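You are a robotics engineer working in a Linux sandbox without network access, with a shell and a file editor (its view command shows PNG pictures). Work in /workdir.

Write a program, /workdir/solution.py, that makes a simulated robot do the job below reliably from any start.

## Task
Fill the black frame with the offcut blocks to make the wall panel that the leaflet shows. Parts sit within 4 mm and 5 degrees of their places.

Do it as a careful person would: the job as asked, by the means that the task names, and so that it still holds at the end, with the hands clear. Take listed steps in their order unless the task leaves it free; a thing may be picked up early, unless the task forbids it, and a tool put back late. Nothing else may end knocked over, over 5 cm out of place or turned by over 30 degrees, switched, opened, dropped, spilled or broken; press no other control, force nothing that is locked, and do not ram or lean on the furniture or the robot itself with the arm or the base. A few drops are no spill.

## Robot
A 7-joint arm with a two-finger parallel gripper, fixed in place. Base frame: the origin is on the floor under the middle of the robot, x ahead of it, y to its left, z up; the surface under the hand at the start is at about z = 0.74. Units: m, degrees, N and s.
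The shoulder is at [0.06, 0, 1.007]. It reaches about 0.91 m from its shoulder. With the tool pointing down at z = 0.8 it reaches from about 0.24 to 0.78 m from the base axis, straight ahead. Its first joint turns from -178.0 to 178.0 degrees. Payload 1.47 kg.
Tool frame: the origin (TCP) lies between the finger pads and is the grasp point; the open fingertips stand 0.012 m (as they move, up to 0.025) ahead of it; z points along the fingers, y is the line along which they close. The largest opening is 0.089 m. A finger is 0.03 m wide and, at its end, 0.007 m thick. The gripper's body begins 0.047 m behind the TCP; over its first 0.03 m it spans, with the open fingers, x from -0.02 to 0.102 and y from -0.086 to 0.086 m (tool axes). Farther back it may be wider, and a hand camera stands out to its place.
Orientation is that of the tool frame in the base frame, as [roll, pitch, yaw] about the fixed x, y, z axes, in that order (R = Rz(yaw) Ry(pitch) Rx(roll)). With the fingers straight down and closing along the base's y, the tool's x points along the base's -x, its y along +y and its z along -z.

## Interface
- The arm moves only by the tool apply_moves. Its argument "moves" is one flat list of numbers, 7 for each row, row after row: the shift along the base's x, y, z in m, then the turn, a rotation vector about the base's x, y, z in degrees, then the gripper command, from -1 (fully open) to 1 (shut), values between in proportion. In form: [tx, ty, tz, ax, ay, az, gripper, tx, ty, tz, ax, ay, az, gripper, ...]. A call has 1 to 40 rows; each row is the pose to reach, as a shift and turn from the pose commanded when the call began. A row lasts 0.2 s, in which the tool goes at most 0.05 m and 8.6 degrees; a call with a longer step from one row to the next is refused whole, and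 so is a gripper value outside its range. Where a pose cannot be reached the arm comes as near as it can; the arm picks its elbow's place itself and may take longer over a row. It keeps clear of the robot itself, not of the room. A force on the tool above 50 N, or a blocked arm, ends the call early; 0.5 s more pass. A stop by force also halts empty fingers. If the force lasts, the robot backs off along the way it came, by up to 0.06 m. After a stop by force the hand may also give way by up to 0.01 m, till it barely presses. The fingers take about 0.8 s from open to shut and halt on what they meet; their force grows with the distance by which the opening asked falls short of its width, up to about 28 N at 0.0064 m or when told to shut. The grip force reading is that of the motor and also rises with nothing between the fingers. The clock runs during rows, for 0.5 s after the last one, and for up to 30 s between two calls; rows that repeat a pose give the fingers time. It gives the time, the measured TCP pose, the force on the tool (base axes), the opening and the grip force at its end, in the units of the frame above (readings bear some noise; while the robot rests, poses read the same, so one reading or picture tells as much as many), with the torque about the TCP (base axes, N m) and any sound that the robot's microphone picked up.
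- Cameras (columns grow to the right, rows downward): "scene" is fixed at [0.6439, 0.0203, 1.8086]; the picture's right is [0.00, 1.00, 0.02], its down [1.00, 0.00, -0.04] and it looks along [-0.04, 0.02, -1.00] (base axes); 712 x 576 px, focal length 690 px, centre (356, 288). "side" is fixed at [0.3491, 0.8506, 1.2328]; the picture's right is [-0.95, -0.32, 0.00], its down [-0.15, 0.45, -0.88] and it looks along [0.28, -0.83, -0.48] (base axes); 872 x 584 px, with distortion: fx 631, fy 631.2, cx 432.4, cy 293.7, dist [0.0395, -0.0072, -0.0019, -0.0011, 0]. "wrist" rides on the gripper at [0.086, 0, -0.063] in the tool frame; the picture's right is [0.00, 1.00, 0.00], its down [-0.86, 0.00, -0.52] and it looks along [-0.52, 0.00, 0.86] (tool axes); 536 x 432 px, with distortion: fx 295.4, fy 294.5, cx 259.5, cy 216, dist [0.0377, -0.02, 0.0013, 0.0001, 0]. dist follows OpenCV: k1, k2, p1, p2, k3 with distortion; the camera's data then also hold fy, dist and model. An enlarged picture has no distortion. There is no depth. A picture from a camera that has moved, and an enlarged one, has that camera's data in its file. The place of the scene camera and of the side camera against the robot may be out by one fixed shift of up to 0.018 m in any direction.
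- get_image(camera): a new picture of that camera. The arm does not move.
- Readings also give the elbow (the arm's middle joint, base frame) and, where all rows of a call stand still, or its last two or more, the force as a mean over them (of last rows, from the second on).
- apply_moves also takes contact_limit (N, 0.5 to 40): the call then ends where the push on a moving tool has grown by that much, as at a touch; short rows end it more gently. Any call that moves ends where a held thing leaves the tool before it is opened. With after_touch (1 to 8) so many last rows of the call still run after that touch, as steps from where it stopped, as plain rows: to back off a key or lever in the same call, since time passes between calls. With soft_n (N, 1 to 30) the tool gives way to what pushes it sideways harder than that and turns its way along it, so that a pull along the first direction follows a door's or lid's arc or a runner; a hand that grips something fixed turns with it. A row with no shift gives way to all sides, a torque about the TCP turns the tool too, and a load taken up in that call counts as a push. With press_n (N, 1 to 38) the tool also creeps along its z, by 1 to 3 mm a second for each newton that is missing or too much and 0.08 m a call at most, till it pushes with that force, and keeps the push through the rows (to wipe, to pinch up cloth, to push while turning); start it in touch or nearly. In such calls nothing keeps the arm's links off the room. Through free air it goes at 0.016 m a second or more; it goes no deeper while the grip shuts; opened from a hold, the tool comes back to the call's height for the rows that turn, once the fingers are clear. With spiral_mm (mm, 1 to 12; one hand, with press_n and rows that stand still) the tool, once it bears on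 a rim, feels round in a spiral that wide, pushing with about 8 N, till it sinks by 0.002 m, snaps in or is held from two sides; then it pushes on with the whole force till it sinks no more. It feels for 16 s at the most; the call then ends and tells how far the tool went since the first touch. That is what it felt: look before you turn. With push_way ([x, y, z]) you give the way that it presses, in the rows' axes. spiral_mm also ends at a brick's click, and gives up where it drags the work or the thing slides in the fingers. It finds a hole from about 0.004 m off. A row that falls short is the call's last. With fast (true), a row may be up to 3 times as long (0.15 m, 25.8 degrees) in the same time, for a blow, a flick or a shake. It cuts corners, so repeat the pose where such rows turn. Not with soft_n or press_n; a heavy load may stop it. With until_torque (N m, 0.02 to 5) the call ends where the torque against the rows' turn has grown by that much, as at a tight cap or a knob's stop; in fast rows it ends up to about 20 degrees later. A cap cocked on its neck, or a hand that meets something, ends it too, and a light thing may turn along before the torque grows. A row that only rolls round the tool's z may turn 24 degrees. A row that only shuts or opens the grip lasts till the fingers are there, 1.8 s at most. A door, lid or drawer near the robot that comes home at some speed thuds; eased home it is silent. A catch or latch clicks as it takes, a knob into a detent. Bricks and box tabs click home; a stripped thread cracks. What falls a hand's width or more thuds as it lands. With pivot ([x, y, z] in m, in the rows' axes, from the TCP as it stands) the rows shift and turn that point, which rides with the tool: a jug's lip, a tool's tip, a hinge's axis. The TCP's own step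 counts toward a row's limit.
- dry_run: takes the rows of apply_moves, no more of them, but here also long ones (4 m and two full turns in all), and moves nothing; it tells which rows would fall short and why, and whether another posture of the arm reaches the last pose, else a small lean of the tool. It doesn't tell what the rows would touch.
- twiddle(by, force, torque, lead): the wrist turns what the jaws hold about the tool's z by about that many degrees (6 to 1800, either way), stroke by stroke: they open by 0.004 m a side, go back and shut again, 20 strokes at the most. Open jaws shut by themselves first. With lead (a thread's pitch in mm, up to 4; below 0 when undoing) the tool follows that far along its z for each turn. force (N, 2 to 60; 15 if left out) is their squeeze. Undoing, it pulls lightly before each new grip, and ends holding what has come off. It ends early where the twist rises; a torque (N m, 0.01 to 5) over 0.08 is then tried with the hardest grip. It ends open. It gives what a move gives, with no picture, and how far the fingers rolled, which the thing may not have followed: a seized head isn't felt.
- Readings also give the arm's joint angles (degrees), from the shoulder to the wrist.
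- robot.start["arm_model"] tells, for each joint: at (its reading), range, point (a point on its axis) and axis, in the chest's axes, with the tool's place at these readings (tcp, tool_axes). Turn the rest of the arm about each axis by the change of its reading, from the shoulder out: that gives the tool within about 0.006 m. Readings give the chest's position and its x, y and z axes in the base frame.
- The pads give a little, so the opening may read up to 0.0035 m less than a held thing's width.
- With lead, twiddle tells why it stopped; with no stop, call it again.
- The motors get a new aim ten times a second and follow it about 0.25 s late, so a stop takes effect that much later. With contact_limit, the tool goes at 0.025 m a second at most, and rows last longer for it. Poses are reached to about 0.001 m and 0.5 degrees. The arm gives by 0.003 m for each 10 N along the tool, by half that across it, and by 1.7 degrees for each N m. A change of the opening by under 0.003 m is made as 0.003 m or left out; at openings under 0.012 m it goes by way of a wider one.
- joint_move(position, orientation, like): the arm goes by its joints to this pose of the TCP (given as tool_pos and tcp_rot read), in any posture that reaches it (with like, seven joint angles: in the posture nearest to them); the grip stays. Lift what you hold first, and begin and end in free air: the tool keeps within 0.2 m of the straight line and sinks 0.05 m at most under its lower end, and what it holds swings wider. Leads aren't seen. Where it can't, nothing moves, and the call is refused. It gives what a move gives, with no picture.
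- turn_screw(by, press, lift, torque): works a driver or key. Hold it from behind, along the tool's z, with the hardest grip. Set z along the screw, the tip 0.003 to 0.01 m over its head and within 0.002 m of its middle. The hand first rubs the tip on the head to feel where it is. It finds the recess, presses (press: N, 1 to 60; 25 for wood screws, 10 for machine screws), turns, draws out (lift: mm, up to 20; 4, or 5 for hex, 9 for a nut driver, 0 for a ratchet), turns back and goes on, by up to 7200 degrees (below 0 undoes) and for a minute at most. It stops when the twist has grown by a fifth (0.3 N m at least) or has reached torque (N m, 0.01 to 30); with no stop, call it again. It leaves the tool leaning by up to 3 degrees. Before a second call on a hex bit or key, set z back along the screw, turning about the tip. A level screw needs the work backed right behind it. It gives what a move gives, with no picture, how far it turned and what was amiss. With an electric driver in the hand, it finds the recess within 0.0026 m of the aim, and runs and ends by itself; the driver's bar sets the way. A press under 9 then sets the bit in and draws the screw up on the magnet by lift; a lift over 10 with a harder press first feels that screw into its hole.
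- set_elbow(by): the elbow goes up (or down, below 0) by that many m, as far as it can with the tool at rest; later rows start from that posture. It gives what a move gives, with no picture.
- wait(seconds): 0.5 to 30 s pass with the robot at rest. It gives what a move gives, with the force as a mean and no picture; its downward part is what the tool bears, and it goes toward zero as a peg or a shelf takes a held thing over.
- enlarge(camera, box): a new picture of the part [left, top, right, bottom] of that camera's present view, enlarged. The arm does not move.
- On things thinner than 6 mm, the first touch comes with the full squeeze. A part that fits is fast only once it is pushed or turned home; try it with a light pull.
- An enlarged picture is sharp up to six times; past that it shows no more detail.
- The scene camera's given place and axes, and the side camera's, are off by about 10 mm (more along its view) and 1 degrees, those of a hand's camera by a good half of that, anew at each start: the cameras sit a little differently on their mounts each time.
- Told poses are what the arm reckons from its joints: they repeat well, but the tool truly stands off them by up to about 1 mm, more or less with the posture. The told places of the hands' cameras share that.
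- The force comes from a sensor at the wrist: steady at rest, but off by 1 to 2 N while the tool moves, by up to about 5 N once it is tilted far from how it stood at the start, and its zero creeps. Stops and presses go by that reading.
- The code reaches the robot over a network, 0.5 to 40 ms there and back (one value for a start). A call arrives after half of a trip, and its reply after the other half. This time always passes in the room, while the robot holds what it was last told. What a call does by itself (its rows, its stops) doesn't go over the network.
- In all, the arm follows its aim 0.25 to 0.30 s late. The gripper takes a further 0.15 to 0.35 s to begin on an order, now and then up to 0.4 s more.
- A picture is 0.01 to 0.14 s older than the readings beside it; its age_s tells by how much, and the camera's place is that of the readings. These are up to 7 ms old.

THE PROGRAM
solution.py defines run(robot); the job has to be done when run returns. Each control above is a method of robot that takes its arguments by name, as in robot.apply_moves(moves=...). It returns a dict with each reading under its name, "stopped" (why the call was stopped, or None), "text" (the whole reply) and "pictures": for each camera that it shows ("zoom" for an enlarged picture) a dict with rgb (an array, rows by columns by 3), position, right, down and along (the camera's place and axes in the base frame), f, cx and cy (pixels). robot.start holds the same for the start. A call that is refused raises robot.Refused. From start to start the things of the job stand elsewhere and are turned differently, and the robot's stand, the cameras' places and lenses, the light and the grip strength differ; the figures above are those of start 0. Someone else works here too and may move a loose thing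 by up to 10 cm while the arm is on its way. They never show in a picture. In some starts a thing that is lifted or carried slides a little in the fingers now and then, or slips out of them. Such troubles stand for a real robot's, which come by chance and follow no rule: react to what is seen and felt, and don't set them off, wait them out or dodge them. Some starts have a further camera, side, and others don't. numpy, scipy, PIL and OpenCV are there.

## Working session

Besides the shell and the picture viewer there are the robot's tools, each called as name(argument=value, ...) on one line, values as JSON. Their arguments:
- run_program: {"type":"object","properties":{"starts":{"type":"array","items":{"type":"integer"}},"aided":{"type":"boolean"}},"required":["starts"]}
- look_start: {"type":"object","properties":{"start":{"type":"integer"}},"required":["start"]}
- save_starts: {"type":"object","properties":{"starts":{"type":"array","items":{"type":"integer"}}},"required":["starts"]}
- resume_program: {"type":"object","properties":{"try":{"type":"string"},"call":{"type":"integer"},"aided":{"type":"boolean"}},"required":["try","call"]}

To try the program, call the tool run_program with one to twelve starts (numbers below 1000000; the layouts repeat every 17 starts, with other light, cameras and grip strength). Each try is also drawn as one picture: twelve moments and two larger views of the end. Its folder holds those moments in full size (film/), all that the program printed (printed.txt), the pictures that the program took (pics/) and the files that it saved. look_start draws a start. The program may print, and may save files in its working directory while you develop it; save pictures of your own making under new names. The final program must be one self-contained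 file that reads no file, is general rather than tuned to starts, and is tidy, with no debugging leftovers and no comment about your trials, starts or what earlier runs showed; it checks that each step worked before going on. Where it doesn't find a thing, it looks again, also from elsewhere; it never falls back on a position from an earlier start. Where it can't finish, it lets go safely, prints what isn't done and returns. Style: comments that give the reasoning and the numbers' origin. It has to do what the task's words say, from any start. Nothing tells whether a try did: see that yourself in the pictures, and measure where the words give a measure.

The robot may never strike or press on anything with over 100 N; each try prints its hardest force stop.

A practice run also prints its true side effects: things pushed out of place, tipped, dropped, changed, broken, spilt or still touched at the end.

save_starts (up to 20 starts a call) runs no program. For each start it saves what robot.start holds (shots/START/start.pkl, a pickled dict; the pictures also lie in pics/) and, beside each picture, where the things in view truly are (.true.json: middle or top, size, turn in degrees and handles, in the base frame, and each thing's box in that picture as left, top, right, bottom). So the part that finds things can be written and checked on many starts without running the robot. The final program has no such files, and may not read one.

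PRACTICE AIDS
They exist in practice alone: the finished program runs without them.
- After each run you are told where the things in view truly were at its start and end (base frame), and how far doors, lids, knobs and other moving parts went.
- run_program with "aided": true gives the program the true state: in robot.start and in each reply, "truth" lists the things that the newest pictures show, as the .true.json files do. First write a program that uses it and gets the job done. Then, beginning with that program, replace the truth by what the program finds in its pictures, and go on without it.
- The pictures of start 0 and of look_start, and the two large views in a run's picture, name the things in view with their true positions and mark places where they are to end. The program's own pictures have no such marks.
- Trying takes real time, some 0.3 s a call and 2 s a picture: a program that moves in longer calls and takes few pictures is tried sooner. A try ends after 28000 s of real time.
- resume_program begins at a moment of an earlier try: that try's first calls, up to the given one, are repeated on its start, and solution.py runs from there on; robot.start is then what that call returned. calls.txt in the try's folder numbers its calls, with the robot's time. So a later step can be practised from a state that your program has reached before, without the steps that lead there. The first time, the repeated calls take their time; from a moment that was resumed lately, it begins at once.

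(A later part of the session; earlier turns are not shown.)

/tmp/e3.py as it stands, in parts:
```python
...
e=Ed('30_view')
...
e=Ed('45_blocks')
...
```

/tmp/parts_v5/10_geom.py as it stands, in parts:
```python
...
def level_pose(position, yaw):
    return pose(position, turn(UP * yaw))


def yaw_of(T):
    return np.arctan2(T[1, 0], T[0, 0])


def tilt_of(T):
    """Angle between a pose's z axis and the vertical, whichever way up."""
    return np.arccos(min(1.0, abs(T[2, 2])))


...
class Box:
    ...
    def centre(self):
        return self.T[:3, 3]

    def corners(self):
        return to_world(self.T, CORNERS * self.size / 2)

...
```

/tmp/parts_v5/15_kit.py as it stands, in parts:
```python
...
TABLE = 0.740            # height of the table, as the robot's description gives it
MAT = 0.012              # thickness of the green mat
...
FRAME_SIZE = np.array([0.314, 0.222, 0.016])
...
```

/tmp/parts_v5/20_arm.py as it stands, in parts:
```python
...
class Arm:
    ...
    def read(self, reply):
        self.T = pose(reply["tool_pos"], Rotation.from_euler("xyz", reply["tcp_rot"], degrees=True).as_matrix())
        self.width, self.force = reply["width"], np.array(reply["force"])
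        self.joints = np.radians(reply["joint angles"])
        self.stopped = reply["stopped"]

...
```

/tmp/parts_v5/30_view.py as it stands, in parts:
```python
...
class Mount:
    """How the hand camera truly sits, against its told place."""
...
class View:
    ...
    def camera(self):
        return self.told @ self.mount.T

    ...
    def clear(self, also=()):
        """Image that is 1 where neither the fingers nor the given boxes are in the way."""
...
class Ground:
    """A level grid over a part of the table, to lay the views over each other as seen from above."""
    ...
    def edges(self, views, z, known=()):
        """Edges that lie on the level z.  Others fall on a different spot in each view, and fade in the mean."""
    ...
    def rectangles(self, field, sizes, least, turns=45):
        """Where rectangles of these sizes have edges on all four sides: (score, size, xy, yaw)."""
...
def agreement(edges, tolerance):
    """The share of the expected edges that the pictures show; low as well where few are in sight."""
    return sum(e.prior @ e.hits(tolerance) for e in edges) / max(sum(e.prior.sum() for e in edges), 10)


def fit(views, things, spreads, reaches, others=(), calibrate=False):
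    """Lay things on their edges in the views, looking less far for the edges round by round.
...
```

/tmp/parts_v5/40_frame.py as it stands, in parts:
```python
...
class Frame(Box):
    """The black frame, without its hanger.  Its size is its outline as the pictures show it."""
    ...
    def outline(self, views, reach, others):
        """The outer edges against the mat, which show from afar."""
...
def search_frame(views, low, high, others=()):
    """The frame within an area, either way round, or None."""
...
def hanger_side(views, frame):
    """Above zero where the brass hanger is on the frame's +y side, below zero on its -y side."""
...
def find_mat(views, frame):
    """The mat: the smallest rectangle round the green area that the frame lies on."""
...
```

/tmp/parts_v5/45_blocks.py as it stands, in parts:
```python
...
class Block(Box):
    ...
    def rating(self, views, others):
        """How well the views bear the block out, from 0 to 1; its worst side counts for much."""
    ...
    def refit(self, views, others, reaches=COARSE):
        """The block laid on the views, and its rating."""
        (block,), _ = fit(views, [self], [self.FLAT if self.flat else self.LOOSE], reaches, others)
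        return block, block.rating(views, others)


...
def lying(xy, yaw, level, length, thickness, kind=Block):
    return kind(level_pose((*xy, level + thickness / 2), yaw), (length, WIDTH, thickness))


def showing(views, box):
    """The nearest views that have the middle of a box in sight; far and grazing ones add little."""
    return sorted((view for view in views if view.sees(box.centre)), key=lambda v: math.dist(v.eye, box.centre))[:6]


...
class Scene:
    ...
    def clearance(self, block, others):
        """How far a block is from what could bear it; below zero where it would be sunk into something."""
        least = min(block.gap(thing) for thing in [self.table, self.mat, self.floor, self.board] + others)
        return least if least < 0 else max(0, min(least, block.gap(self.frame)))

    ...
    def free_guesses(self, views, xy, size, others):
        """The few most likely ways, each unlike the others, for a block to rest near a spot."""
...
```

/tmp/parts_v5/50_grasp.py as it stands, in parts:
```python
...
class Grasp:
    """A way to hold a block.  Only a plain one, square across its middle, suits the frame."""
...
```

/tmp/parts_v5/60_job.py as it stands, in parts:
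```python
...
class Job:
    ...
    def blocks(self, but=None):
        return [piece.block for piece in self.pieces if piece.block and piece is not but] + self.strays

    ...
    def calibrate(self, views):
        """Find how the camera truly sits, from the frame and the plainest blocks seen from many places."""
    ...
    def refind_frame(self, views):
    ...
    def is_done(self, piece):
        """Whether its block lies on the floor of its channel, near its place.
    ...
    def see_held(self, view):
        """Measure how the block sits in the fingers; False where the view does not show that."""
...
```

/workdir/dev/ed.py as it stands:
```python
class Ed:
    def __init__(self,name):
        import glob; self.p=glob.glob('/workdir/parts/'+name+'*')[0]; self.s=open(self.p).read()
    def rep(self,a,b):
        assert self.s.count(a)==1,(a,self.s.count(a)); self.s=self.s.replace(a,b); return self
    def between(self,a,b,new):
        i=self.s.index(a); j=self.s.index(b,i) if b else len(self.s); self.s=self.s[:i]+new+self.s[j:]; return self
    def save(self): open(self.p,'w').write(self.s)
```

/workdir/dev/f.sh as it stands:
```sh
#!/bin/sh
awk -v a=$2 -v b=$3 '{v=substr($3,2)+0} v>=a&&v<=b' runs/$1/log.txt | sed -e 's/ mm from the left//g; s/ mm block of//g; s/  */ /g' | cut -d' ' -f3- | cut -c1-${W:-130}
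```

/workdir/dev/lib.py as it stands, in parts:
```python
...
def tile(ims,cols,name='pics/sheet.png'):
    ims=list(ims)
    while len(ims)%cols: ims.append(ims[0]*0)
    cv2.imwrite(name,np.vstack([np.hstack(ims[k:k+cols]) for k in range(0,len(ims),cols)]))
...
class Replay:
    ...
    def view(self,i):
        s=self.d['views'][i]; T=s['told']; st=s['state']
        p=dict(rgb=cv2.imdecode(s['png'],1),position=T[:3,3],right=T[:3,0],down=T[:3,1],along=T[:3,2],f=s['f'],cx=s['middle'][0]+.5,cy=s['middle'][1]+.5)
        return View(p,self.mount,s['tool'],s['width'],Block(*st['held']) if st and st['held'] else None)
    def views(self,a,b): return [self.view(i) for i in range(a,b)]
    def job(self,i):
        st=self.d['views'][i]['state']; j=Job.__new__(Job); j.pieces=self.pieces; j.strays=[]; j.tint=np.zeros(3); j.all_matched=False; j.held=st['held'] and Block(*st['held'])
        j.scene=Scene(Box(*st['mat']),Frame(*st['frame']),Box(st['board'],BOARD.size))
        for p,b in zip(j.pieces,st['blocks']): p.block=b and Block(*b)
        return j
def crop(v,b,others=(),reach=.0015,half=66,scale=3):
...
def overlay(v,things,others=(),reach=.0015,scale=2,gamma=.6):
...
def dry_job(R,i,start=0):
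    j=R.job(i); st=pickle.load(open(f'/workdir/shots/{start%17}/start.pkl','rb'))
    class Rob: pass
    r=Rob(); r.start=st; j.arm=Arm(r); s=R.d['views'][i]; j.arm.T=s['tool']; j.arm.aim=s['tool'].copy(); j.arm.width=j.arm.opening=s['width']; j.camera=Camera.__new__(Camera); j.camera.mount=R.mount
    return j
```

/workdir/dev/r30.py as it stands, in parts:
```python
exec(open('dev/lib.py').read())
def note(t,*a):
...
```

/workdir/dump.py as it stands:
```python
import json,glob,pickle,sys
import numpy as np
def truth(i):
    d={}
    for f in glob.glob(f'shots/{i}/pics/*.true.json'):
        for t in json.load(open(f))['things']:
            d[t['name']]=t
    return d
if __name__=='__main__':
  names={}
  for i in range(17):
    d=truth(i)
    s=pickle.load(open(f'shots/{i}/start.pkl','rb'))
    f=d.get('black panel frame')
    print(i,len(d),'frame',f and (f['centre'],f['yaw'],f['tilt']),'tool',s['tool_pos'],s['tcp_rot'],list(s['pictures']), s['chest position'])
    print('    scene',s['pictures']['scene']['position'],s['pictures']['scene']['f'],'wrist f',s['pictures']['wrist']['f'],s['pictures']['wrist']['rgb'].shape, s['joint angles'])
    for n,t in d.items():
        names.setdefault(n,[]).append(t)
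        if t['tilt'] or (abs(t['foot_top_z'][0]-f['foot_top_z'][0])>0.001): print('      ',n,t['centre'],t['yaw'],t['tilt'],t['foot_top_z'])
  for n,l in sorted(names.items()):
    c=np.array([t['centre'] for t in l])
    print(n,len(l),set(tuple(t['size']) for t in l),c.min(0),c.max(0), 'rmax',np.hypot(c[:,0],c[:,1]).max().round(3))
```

View /workdir/pics/sheet.png

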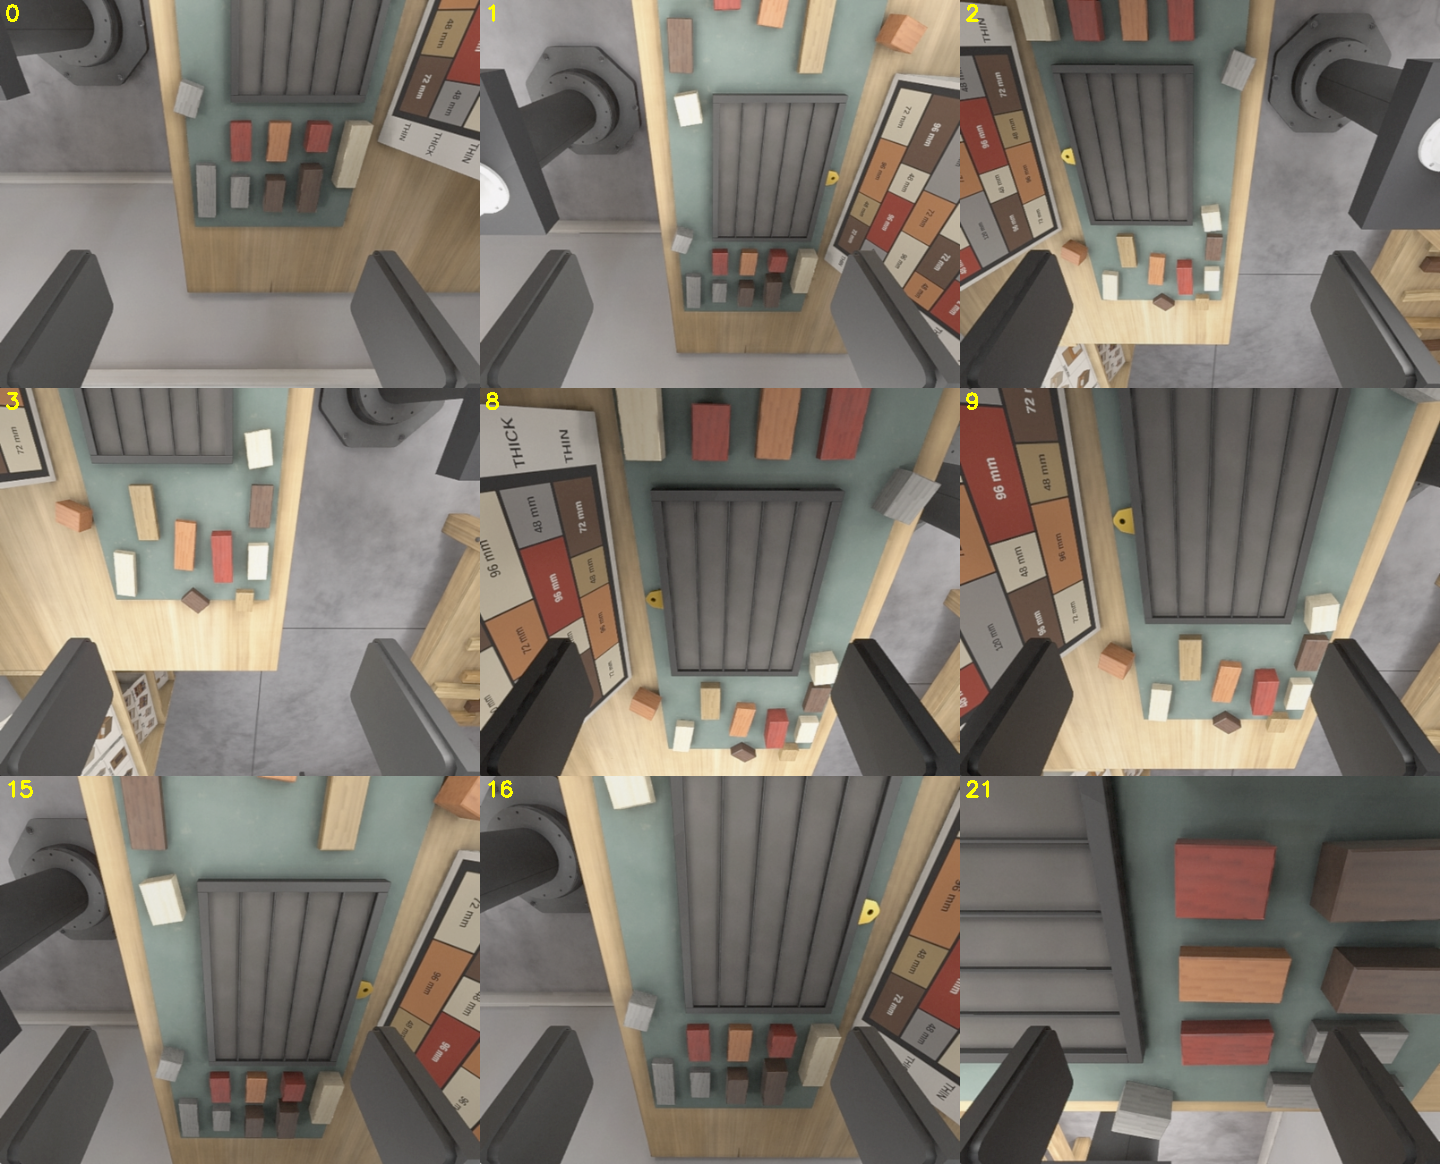

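```bash
cd /workdir && cat > dev/r31.py <<'EOF'
exec(open('dev/lib.py').read())
R=Replay('runs/018_start34'); R.mount=Mount()
for i in (4,5,6,7,19,20,21,24):
    st=R.d['views'][i]['state']; print(i, st and (st['frame'][0][:3,3], np.degrees(yaw_of(st['frame'][0])), st['mat'][0][:3,3], st['mat'][1], st['board'][:3,3]), R.d['views'][i]['mount']*1000)
def sf(views,low,high,others=()):
    ground = Ground(low, high, 0.004)
    field = ground.edges(views, TABLE + MAT + FRAME_SIZE[2] * 0.75)
    for s, _, xy, yaw in ground.rectangles(field, [FRAME_SIZE[:2]], 0.1, turns=120)[:6]:
        frame = Frame(level_pose((*xy, TABLE + MAT + FRAME_SIZE[2] / 2), yaw), FRAME_SIZE)
        (frame,), _ = fit(views, [frame], [Frame.LYING], (0.010, 0.007, 0.005, 0.003), others)
        E=frame.outline(views, 0.006, others)
        print('  %.2f'%s,xy,frame.centre,'%.2f'%agreement(E, 0.004),sum(e.prior.sum() for e in E))
sf(R.views(0,4),(0.2, -0.6), (1.0, 0.6)); print()
j=R.job(6); sf(R.views(6,20),j.scene.frame.centre-.33,j.scene.frame.centre+.33,[j.scene.board])
EOF
python3 dev/r31.py
```

```text
4 None [0. 0. 0. 0. 0. 0.]
5 None [0. 0. 0. 0. 0. 0.]
6 (array([0.718, 0.017, 0.76 ]), np.float64(86.54682399418301), array([0.63 , 0.031, 0.746]), array([0.84 , 0.348, 0.012]), array([ 1.003, -0.012,  0.813])) [0. 0. 0. 0. 0. 0.]
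7 (array([0.718, 0.017, 0.76 ]), np.float64(86.54682399418301), array([0.63 , 0.031, 0.746]), array([0.84 , 0.348, 0.012]), array([ 1.003, -0.012,  0.813])) [0. 0. 0. 0. 0. 0.]
19 (array([0.718, 0.017, 0.76 ]), np.float64(86.54682399418301), array([0.63 , 0.031, 0.746]), array([0.84 , 0.348, 0.012]), array([ 1.003, -0.012,  0.813])) [0. 0. 0. 0. 0. 0.]
20 (array([0.914, 0.039, 0.76 ]), np.float64(90.07416966769094), array([0.63 , 0.031, 0.746]), array([0.84 , 0.348, 0.012]), array([ 1.003, -0.012,  0.813])) [0. 0. 0. 0. 0. 0.]
21 (array([0.914, 0.039, 0.76 ]), np.float64(90.07416966769094), array([0.63 , 0.031, 0.746]), array([0.84 , 0.348, 0.012]), array([ 1.003, -0.012,  0.813])) [0. 0. 0. 0. 0. 0.]
24 (array([0.911, 0.032, 0.76 ]), np.float64(89.96560480078747), array([0.815, 0.044, 0.746]), array([1.175, 0.737, 0.012]), array([ 1.004, -0.011,  0.806])) [ 0.029 -9.644  4.554 -7.462 -0.37   0.348]
  0.52 [0.648 0.02 ] [0.653 0.017 0.76 ] 0.37 278.0
  0.43 [ 0.64  -0.256] [ 0.639 -0.261  0.76 ] 0.20 210.0
  0.41 [0.708 0.02 ] [0.718 0.017 0.76 ] 0.38 275.0
  0.40 [ 0.596 -0.256] [ 0.593 -0.262  0.76 ] 0.32 231.0
  0.35 [0.628 0.32 ] [0.638 0.317 0.76 ] 0.21 232.0
  0.32 [0.576 0.032] [0.571 0.043 0.76 ] 0.23 284.0

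  0.69 [0.66  0.031] [0.66  0.038 0.76 ] 0.55 871.0
  0.48 [0.712 0.031] [0.722 0.037 0.76 ] 0.21 635.0
  0.37 [0.576 0.031] [0.571 0.039 0.76 ] 0.22 856.0
  0.18 [ 0.596 -0.233] [ 0.599 -0.239  0.76 ] 0.31 788.0
  0.16 [0.636 0.299] [0.636 0.305 0.76 ] 0.17 788.0
  0.14 [0.912 0.051] [0.916 0.041 0.76 ] 0.64 241.0
```

```bash
cd /workdir && python3 - <<'EOF'
import sys; sys.path.insert(0,'dev')
from ed import Ed
e=Ed('40_frame')
e.between('def search_frame(','def hanger_side','''def search_frame(views, low, high, others=()):
    """The frame within an area, either way round, or None."""
    ground = Ground(low, high, 0.004)
    field = ground.edges(views, TABLE + MAT + FRAME_SIZE[2] * 0.75)
    best, least = None, 0.06
    for score, _, xy, yaw in ground.rectangles(field, [FRAME_SIZE[:2]], 0.1, turns=120)[:6]:
        frame = Frame(level_pose((*xy, TABLE + MAT + FRAME_SIZE[2] / 2), yaw), FRAME_SIZE)
        (frame,), _ = fit(views, [frame], [Frame.LYING], (0.010, 0.007, 0.005, 0.003), others)
        edges = frame.outline(views, 0.008, others)
        score *= agreement(edges, 0.006)   # lenient: the mount may be unknown yet
        note("candidate", score, frame)
        if score > least:
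            best, least = frame, score
    return best


''').save()
EOF
cat > dev/r32.py <<'EOF'
exec(open('dev/lib.py').read())
C=[]
def note(t,*a):
    if t=='candidate': C.append(a[0])
for run in sys.argv[1:]:
    R=Replay('runs/'+run); ks=[int(l.split()[2][1:]) for l in open('runs/'+run+'/log.txt') if ' stock ' in l]; final=R.mount; R.mount=Mount(); out=[]
    true=R.job(ks[1]+1 if '34' in run else ks[0]+1).scene.frame.centre
    for V,lo,hi,oth in ((R.views(0,4),(0.2,-.6),(1,.6),[]),(R.views(ks[0]-17,ks[0]-3),true-.33,true+.33,[R.job(ks[0]).scene.board])):
        C.clear(); f=search_frame(V,lo,hi,oth); out.append('%s d%2.0f'%(np.round(sorted(C)[::-1][:2],2),math.dist(f.centre,true)*1e3))
    R.mount=final
    for k in ks[1:3]:
        j=R.job(k); C.clear(); f=search_frame(R.views(k-13,k+1),true-.33,true+.33,[p.block for p in j.pieces if p.block and not j.is_done(p)]+[j.scene.board]); out.append('%s d%2.0f'%(np.round(sorted(C)[::-1][:2],2),math.dist(f.centre,true)*1e3))
    print(run,*out,(final.error*1e3).round(),flush=True)
EOF
(python3 dev/r32.py 018_start34 018_start29 018_start31 018_start32 018_start33 018_start61 017_start44 017_start22 017_start24 > /tmp/a.txt &  python3 dev/r32.py 016_start18 016_start19 016_start30 015_start26 015_start28 012_start17 012_start20 012_start21 014_start23 > /tmp/b.txt; wait); cat /tmp/a.txt /tmp/b.txt
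```

```text
018_start34 [0.22 0.17] d 8 [0.43 0.12] d25 [0.28 0.23] d 0 [0.25 0.23] d 0 [  0. -10.   5.  -7.  -0.   0.]
018_start29 [0.43 0.23] d 8 [0.41 0.19] d 8 [0.65 0.32] d 0 [0.68 0.3 ] d 0 [  4.  -2.  -2.   5.   3. -10.]
018_start31 [0.57 0.28] d 1 [0.6  0.38] d 0 [0.59 0.26] d31 [0.47 0.24] d31 [ 2. -2. -3. -5. -8. -3.]
018_start32 [0.56 0.25] d 1 [0.58 0.24] d 0 [0.52 0.28] d 0 [0.36 0.24] d 1 [ 4.  1. 10. -3. -4. -4.]
018_start33 [0.5  0.19] d 1 [0.46 0.13] d 2 [0.48 0.2 ] d 1 [0.45 0.2 ] d 1 [-1. -2. 13. -0. -1. -3.]
018_start61 [0.35 0.32] d11 [0.44 0.21] d 7 [0.62 0.35] d 0 [0.59 0.22] d 0 [ -4.  -1.   8. -11.  -7.  -3.]
017_start44 [0.43 0.18] d 2 [0.47 0.45] d 1 [0.61 0.21] d 0 [0.51 0.23] d 1 [  0.  -1. -13.   6.   0.   6.]
017_start22 [0.42 0.16] d 7 [0.56 0.21] d 4 [0.55 0.24] d 1 [0.37 0.17] d 1 [ 1. -2. -5.  5.  3. 16.]
017_start24 [0.52 0.21] d 2 [0.56 0.23] d 1 [0.42 0.19] d 0 [0.52 0.23] d 1 [ 0. -1.  2.  5. -6.  1.]
016_start18 [0.6  0.29] d 3 [0.67 0.63] d 1 [0.67 0.26] d 0 [0.59 0.23] d 0 [-0.  8. -6. 18.  3.  5.]
016_start19 [0.53 0.25] d 3 [0.53 0.53] d 3 [0.48 0.25] d 1 [0.35 0.19] d 1 [-2.  4. -1.  2. -1.  1.]
016_start30 [0.29 0.29] d12 [0.4  0.21] d 7 [0.55 0.27] d 1 [0.48 0.23] d 1 [-6.  7. 12.  2. -3. -3.]
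015_start26 [0.48 0.21] d 1 [0.53 0.46] d 5 [0.57 0.24] d 1 [0.38 0.2 ] d 2 [-2.  2. -1. 10. -5.  1.]
015_start28 [0.23 0.12] d14 [0.23 0.06] d13 [0.5 0.1] d 3 [0.51 0.05] d 3 [ 6.  7.  7.  2. 14.  1.]
012_start17 [0.52 0.26] d 5 [0.53 0.28] d 4 [0.65 0.38] d 1 [0.47 0.22] d 1 [-2. -1.  3.  8.  8. -5.]
012_start20 [0.44 0.27] d 1 [0.43 0.43] d 0 [0.62 0.36] d 0 [0.64 0.36] d 0 [ 4.  1. 10.  5.  4. -7.]
012_start21 [0.43 0.19] d 5 [0.45 0.25] d 6 [0.52 0.25] d 2 [0.35 0.21] d 2 [-2. -4.  3. -1. -7. -3.]
014_start23 [0.47 0.13] d 5 [0.59 0.15] d 3 [0.63 0.19] d 1 [0.55 0.14] d 1 [ 0. -0. -2.  6.  7.  9.]
```

```bash
cd /workdir && sed -i "s/if t=='candidate': C.append(a\[0\])/if t=='candidate': C.append(a)/; s/np.round(sorted(C)\[::-1\]\[:2\],2)/top2(f)/g" dev/r32.py && sed -i "2a def top2(f):\n    o=max([c for c in C if math.dist(c[1].centre,f.centre)>.02],key=lambda c:c[0],default=(0,f)); return '%.2f/%.2f%s'%(max(c[0] for c in C),o[0],((o[1].centre-f.centre)[:2]*1e3).round() if o[0]>.7*max(c[0] for c in C) else '')" dev/r32.py && (python3 dev/r32.py 018_start34 018_start61 017_start44 016_start18 > /tmp/a.txt &  python3 dev/r32.py 016_start19 016_start30 015_start26 012_start20 > /tmp/b.txt; wait); cat /tmp/a.txt /tmp/b.txt
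cat > dev/r33.py <<'EOF'
exec(open('dev/lib.py').read())
for run in sys.argv[1:]:
    R=Replay('runs/'+run); final=R.mount.error; R.mount=Mount(); j=dry_job(R,6); j.camera.mount=R.mount
    V=R.views(6,20); extra=iter(R.views(20,24)); j.look_from=lambda T: next(extra); j.board=lambda: j.scene.board
    j.scene.frame=search_frame(R.views(0,4),(0.2,-.6),(1,.6)); j.scene.mat=find_mat(R.views(0,4),j.scene.frame)
    j.refind_frame(V); j.calibrate(V); f=j.scene.frame
    print(run,(R.mount.error*1e3).round(),(final*1e3).round(),f.centre,np.degrees(yaw_of(f.T)).round(1),'%.2f'%agreement(f.outline(V,0.002,[]),0.001),'%.2f'%hanger_side(V,f),flush=True)
EOF
(python3 dev/r33.py 018_start34 018_start61 017_start44 016_start18 > /tmp/a.txt &  python3 dev/r33.py 016_start19 016_start30 015_start28 012_start20 > /tmp/b.txt; wait); cat /tmp/a.txt /tmp/b.txt
```

```text
018_start34 0.22/0.17[65.  0.] d 8 0.43/0.12 d25 0.28/0.23[ 0. 33.] d 0 0.25/0.23[ 0. 33.] d 0 [  0. -10.   5.  -7.  -0.   0.]
018_start61 0.35/0.15 d11 0.44/0.21 d 7 0.62/0.22 d 0 0.59/0.22 d 0 [ -4.  -1.   8. -11.  -7.  -3.]
017_start44 0.43/0.18 d 2 0.47/0.22 d 1 0.61/0.21 d 0 0.51/0.23 d 1 [  0.  -1. -13.   6.   0.   6.]
016_start18 0.60/0.29 d 3 0.67/0.28 d 1 0.67/0.26 d 0 0.59/0.23 d 0 [-0.  8. -6. 18.  3.  5.]
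016_start19 0.53/0.25 d 3 0.53/0.28 d 3 0.48/0.25 d 1 0.35/0.19 d 1 [-2.  4. -1.  2. -1.  1.]
016_start30 0.29/0.13 d12 0.40/0.21 d 7 0.55/0.27 d 1 0.48/0.23 d 1 [-6.  7. 12.  2. -3. -3.]
015_start26 0.48/0.21 d 1 0.53/0.25 d 5 0.57/0.24 d 1 0.38/0.20 d 2 [-2.  2. -1. 10. -5.  1.]
012_start20 0.44/0.27 d 1 0.43/0.21 d 0 0.62/0.35 d 0 0.64/0.36 d 0 [ 4.  1. 10.  5.  4. -7.]
018_start34 [-0.  4. 13. -8.  0. -0.] [  0. -10.   5.  -7.  -0.   0.] [0.661 0.03  0.76 ] -90.0 0.77 1.20
018_start61 [ -4.  -1.   8. -11.  -7.  -3.] [ -4.  -1.   8. -11.  -7.  -3.] [0.559 0.081 0.76 ] -89.9 0.69 1.26
017_start44 [  0.  -1. -13.   6.   0.   6.] [  0.  -1. -13.   6.   0.   6.] [0.561 0.081 0.76 ] -89.9 0.71 1.25
016_start18 [-0.  8. -6. 18.  3.  5.] [-0.  8. -6. 18.  3.  5.] [ 0.559 -0.018  0.76 ] -89.9 0.80 1.14
016_start19 [-2.  4. -1.  2. -0.  1.] [-2.  4. -1.  2. -1.  1.] [ 0.509 -0.02   0.76 ] -90.0 0.66 1.27
016_start30 [-6.  7. 12.  2. -3. -3.] [-6.  7. 12.  2. -3. -3.] [0.56 0.03 0.76] -90.0 0.76 1.05
015_start28 [ 6.  7.  7.  2. 14.  1.] [ 6.  7.  7.  2. 14.  1.] [0.449 0.006 0.76 ] 171.2 0.63 1.13
012_start20 [ 4.  1. 10.  4.  4. -7.] [ 4.  1. 10.  5.  4. -7.] [ 0.609 -0.019  0.76 ] -89.9 0.69 1.28
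```

```bash
cd /workdir && cat > dev/r29.py <<'EOF'
exec(open('dev/lib.py').read())
ims=[]
for a in sys.argv[1:]:
    run,i=a.split(':'); i=int(i); R=Replay('runs/'+run); v=R.view(i); j=dry_job(R,i,int(run.split('start')[1]))
    if j.held is None: ims.append(overlay(v,[],scale=1)); continue
    j.off_centre=[]; j.grasp=Grasp(j.held,0); j.see_held(v); b=v.held; v.held=[]
    ims.append(overlay(v,b,scale=1))
tile(ims,3)
EOF
python3 dev/r29.py 018_start29:30 018_start29:31 018_start29:32 018_start29:35 018_start29:41 018_start29:44 018_start61:60 018_start61:69 018_start32:31; dev/f.sh 018_start32 30 37; grep -h "in hand" runs/01[78]*/log.txt | awk '$6<0.56' | cut -c1-120
```

```text
141 v30 look 0.86 d [-0.43 0.2 0. ] [ 0. -0. -0.07] t18.0
147 v30 held 0.036 0.000 [-0.69 -0. 23.2 ]
151 v31 in hand 0.43 -0.035 d [12.78 -0.04 0.71] [ 0. -0.18 -0. ] t18.0
152 v32 in hand 0.43 -0.071 d [12.84 -0.07 0.52] [ 0. -0.17 -0. ] t18.0
156 v33 in hand 0.73 0.037 d [-1.57 0.04 0.79] [-0. 0.07 -0. ] t18.0
161 v33 aside 0.69 [660.93 178.39 761. ]
164 v33 lay the thin 48 row 1, 96 1.00
166 v34 look 0.86 d [0.4 1.16 0. ] [-0. -0. 0.13] t18.0
171 v34 held 0.036 0.000 [ 0.98 0. 24.1 ]
175 v35 in hand 0.50 -0.62 d [ 0.67 -0.62 0.67] [-0. 0.04 0. ] t18.0
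175 v35 frame 0.96 [0.7 0.22 2.68] d [-0.08 0.38 -0.07] [-0. 0. -0.] t16.0
175 v35 neighbour 0.70 d [0.45 0.01 0.01] [ 0. 0. -0.01] t16.6
180 v35 pushed 3.50 [-0.3 0.4 -0.3] [ 2.75 -0.22 10.07]
182 v35 down 6.07 [-0.4 -0.1 -0.7] [2.99 0.02 6.17]
182 v35 again 
184 v36 in hand 0.69 -1.07 d [-0.2 -0.3 0.44] [-0. 0.07 0. ] t18.0
184 v36 frame 0.95 [0.72 0.22 2.6 ] d [-0.09 -0.14 0.06] [-0. 0. 0.01] t16.0
184 v36 neighbour 0.70 d [-0.2 -0.08 0.01] [ 0. 0. -0.] t16.6
189 v36 pushed 3.50 [ 0.2 0.3 -0.5] [ 3.5 1.35 10.11]
190 v36 down 7.50 [-0.7 0.5 0.1] [3.3 1.25 7.61]
190 v36 again 
192 v37 in hand 0.69 -1.33 d [ 0.04 -0.4 0.03] [-0. 0.09 0. ] t18.0
192 v37 frame 0.96 [0.7 0.21 2.62] d [-0.02 -0.04 0.08] [-0. 0. -0.01] t16.0
192 v37 neighbour 0.70 d [-0.09 -0.1 0.01] [ 0. 0. -0.01] t16.6
197 v37 pushed 3.50 [ 0.2 0.5 -0.2] [ 3.49 -1.44 9.72]
199 v37 down 1.16 [ 0.2 -1.3 5.3] [ 2.99 -0.48 1.23]
  247   164 v31  in hand 0.43 -0.052 d [14.21 -0.05  0.53] [ 0.   -0.02 -0.  ] t18.0
  248   166 v32  in hand 0.42 -0.039 d [14.37 -0.04  0.49] [ 0. -0. -0.] t18.0
  251   168 v33  in hand 0.42 0.037 d [-0.    0.04  1.69] [ 0.    0.46 -0.  ] t18.0
  155   151 v31  in hand 0.43 -0.035 d [12.78 -0.04  0.71] [ 0.   -0.18 -0.  ] t18.0
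  157   152 v32  in hand 0.43 -0.071 d [12.84 -0.07  0.52] [ 0.   -0.17 -0.  ] t18.0
  175   175 v35  in hand 0.50 -0.62 d [ 0.67 -0.62  0.67] [-0.    0.04  0.  ] t18.0
  361   251 v43  in hand 0.47 0.56 d [ 3.51  0.56 -2.7 ] [-0.   -0.31  0.  ] t16.9
  366   256 v44  in hand 0.52 0.28 d [-7.64 -0.1   1.85] [0.   0.09 0.  ] t16.9
  368   257 v45  in hand 0.51 0.24 d [ 3.24 -0.1   0.13] [0.   0.05 0.  ] t16.9Traceback (most recent call last):
  File "/workdir/dev/r29.py", line 6, in <module>
    j.off_centre=[]; j.grasp=Grasp(j.held,0); j.see_held(v); b=v.held; v.held=[]
                                              ~~~~~~~~~~^^^
  File "/workdir/parts/60_job.py", line 324, in see_held
    raise Trouble("a block slipped from the fingers")
Trouble: a block slipped from the fingers
```

View /workdir/pics/sheet.png

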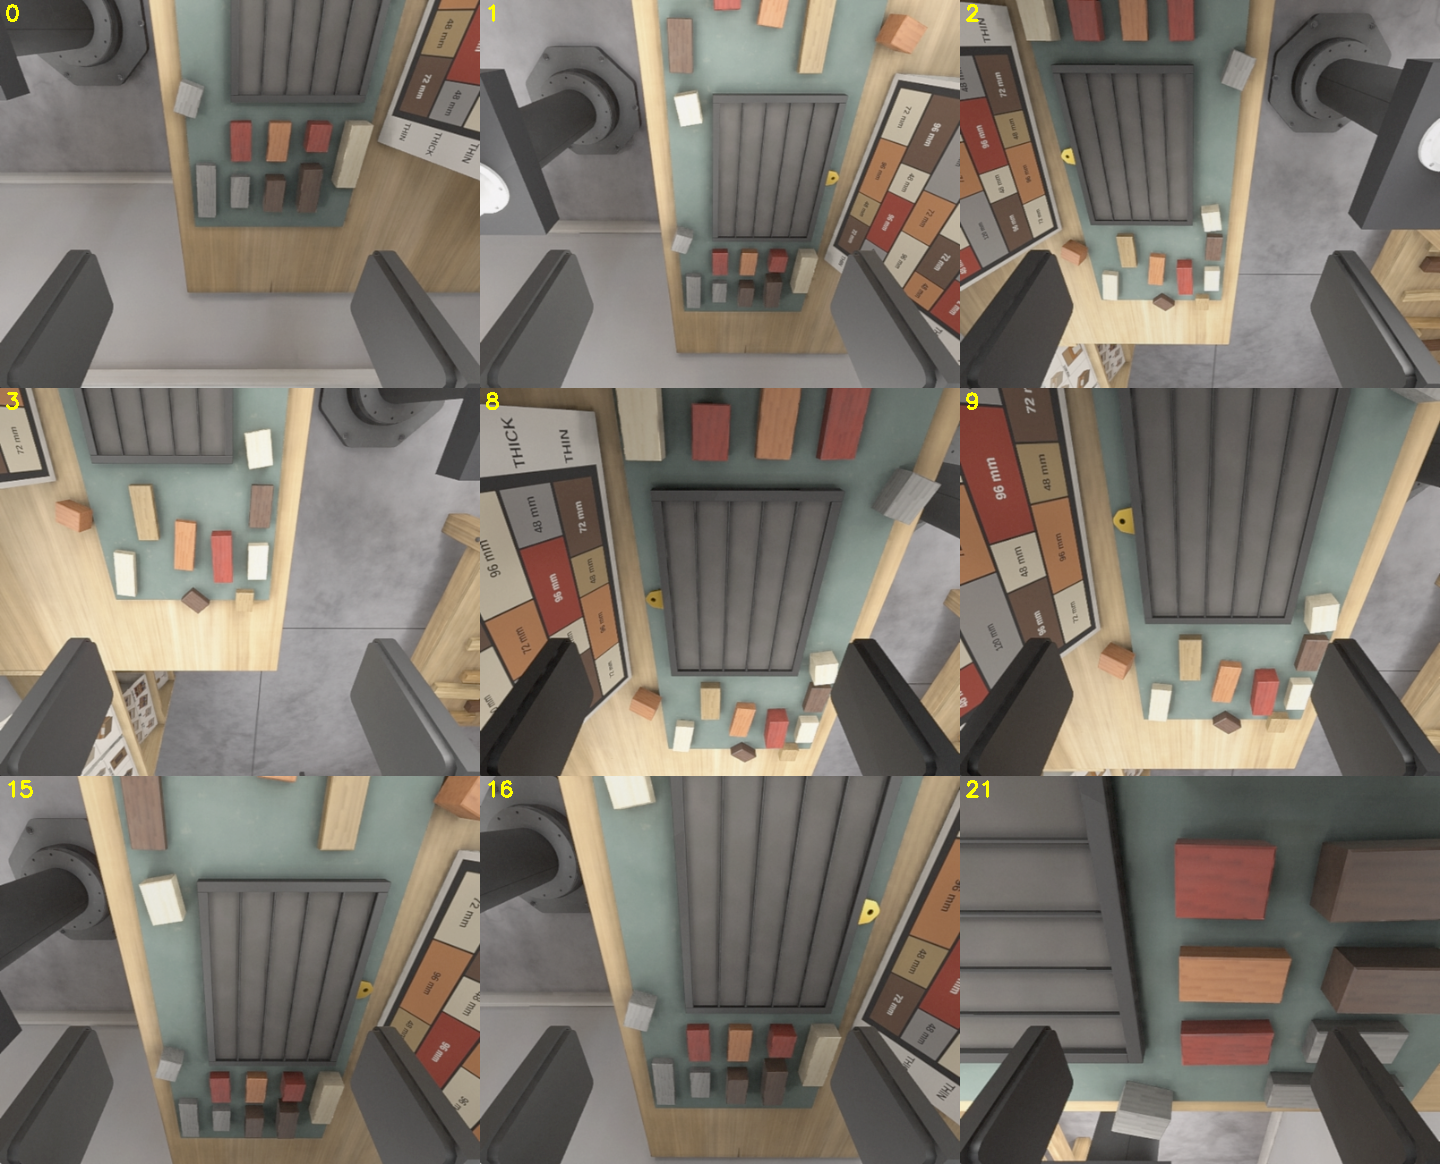

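```bash
cd /workdir && sed -i 's/if j.held is None: ims/if j.held is None or j.arm.width<.03: ims/' dev/r29.py && python3 dev/r29.py 018_start29:31 018_start29:33 018_start29:35 018_start32:31 018_start32:33 018_start33:43 018_start29:41 018_start29:45 018_start61:61
```

```text
(no output)
```

View /workdir/pics/sheet.png

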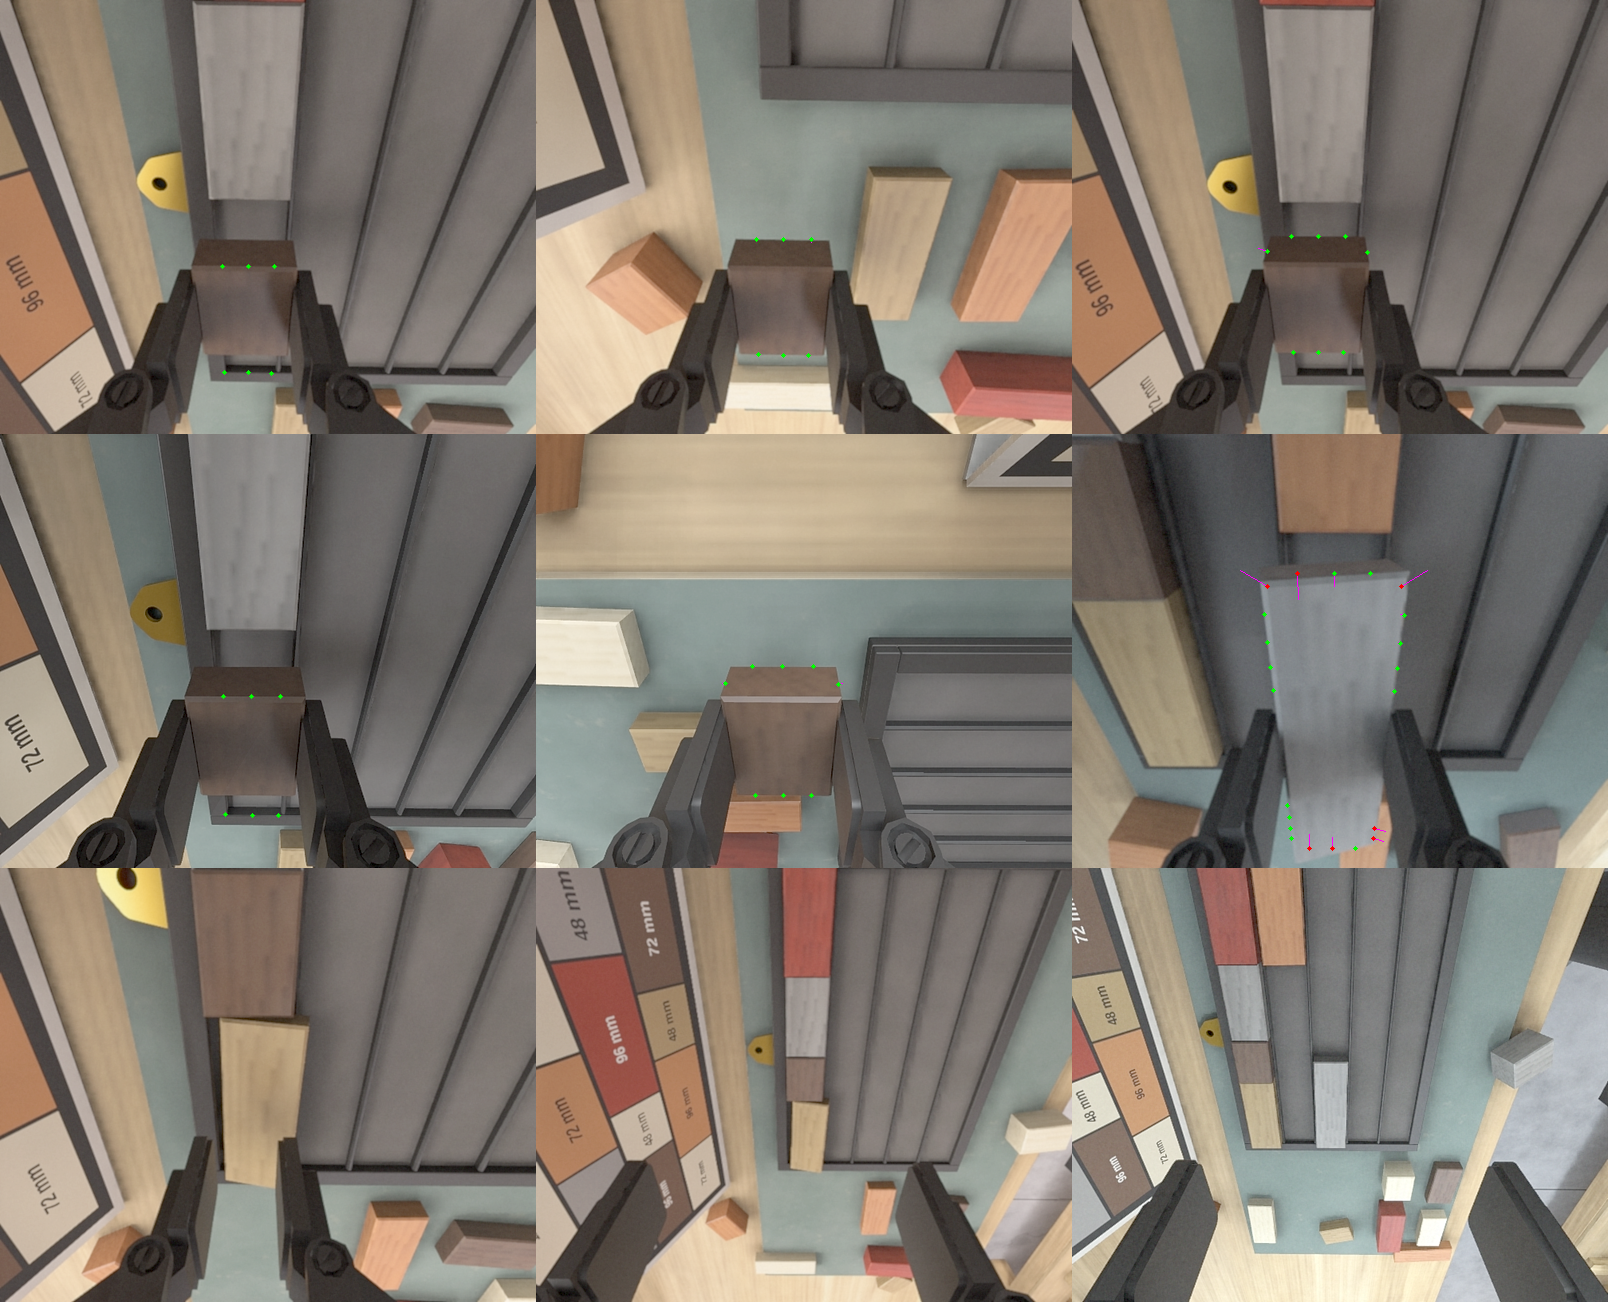

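```bash
cd /workdir && cat > dev/r34.py <<'EOF'
exec(open('dev/lib.py').read())
ims=[]
for run in ('018_start29','018_start33'):
    R=Replay('runs/'+run); j=R.job(24); V=R.views(6,20); p=j.pieces[8]; t=truth(int(run[-2:])%17)['longest thin grey block']; o=j.blocks(but=p)
    b=lying(t['centre'][:2],np.radians(t['yaw']),.752,.12,.016); f,r=b.refit(V,o)
    print(t['centre'],t['tilt'],'flat',f.centre,f.size,r,'found',p.block.centre,np.degrees(tilt_of(p.block.T)),p.block.rating(V,o),j.scene.mat.corners().min(0),j.scene.clearance(f,o))
    print([ (g.centre.round(3).tolist(),round(np.degrees(tilt_of(g.T))),round(np.degrees(yaw_of(g.T))),round(g.refit(V,o)[1],2)) for g in j.scene.free_guesses(V,np.array(t['centre'][:2]),np.array(p.size),o)])
    S=showing(V,f); ims+=[crop(v,f,o,half=80,scale=2.5) for v in (S*2)[:4]]
tile(ims,4)
EOF
python3 dev/r34.py; dev/f.sh 018_start33 41 46
```

```text
[0.351, -0.352, 0.76] 0 flat [ 0.352 -0.35   0.76 ] [0.12  0.036 0.016] 0.5520593836549662 found [ 0.351 -0.351  0.758] 4.581846661657388 0.6072149465527633 [ 0.32  -0.444  0.74 ] -6.439251024753512e-10
[([0.355, -0.348, 0.76], 0, 86, np.float64(0.55)), ([0.355, -0.348, 0.76], 0, 91, np.float64(0.55)), ([0.355, -0.348, 0.763], 7, 91, np.float64(0.61)), ([0.351, -0.348, 0.763], 7, 86, np.float64(0.6))]
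[0.35, -0.408, 0.76] 0 flat [ 0.35  -0.409  0.76 ] [0.12  0.036 0.016] 0.551173874839707 found [ 0.35  -0.408  0.759] 6.119759677544854 0.5830058146036636 [ 0.318 -0.494  0.74 ] 8.970028018973064e-11
[([0.35, -0.408, 0.76], 0, 86, np.float64(0.54)), ([0.354, -0.404, 0.763], 7, 91, np.float64(0.57)), ([0.35, -0.404, 0.763], 7, 86, np.float64(0.5)), ([0.354, -0.404, 0.766], 7, 91, np.float64(0.57))]
237 v41 frame 0.72 [0.75 0.22 3.95] d [-0.17 0.09 0.08] [0. 0. 0.15] t16.0
237 v41 placed 0.59 [0. 0.06] 0.020
237 v41 lay the thin 120 row 3, 0 1.00
241 v42 look 0.58 d [-0.37 0.64 0.3 ] [7.1 0.79 0.07] t16.9
247 v42 held 0.037 0.000 [ 0.27 0. 24.05]
251 v43 in hand 0.47 0.56 d [ 3.51 0.56 -2.7 ] [-0. -0.31 0. ] t16.9
251 v43 frame 0.84 [0.82 0.32 4.2 ] d [-0.12 -0.07 -0.01] [-0. -0. -0.03] t16.0
251 v43 neighbour 0.68 d [ 0.78 -0.01 -0. ] [0. 0. 0.] t18.0
255 v43 blocked 16.70 [ 0.2 0.3 -0.4]
255 v43 again 
256 v44 in hand 0.52 0.28 d [-7.64 -0.1 1.85] [0. 0.09 0. ] t16.9
256 v44 frame 0.85 [0.8 0.28 3.91] d [-0.08 0.04 0. ] [-0. -0. -0.05] t16.0
256 v44 neighbour 0.49 d [-0. -0.09 -0. ] [0. 0. 0.02] t18.0
257 v45 in hand 0.51 0.24 d [ 3.24 -0.1 0.13] [0. 0.05 0. ] t16.9
257 v45 frame 0.84 [0.71 0.33 4.12] d [-0.08 -0.07 0.09] [-0. -0. 0.] t16.0
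257 v45 neighbour 0.67 d [ 0.28 -0.03 0. ] [0. 0. 0.01] t18.0
262 v45 pushed 3.50 [ 0.3 1.5 -0.2] [3.4 1.48 9.95]
264 v45 down 1.32 [-0.1 0.5 0.3] [3.31 1.43 1.64]
268 v46 frame 0.80 [0.54 0.29 3.69] d [-0.25 -0.12 -0.1 ] [-0. -0. -0.04] t16.0
268 v46 placed 0.86 [ 1.47 -0.18] -0.034
268 v46 lay the thin 72 row 5, 216 1
```

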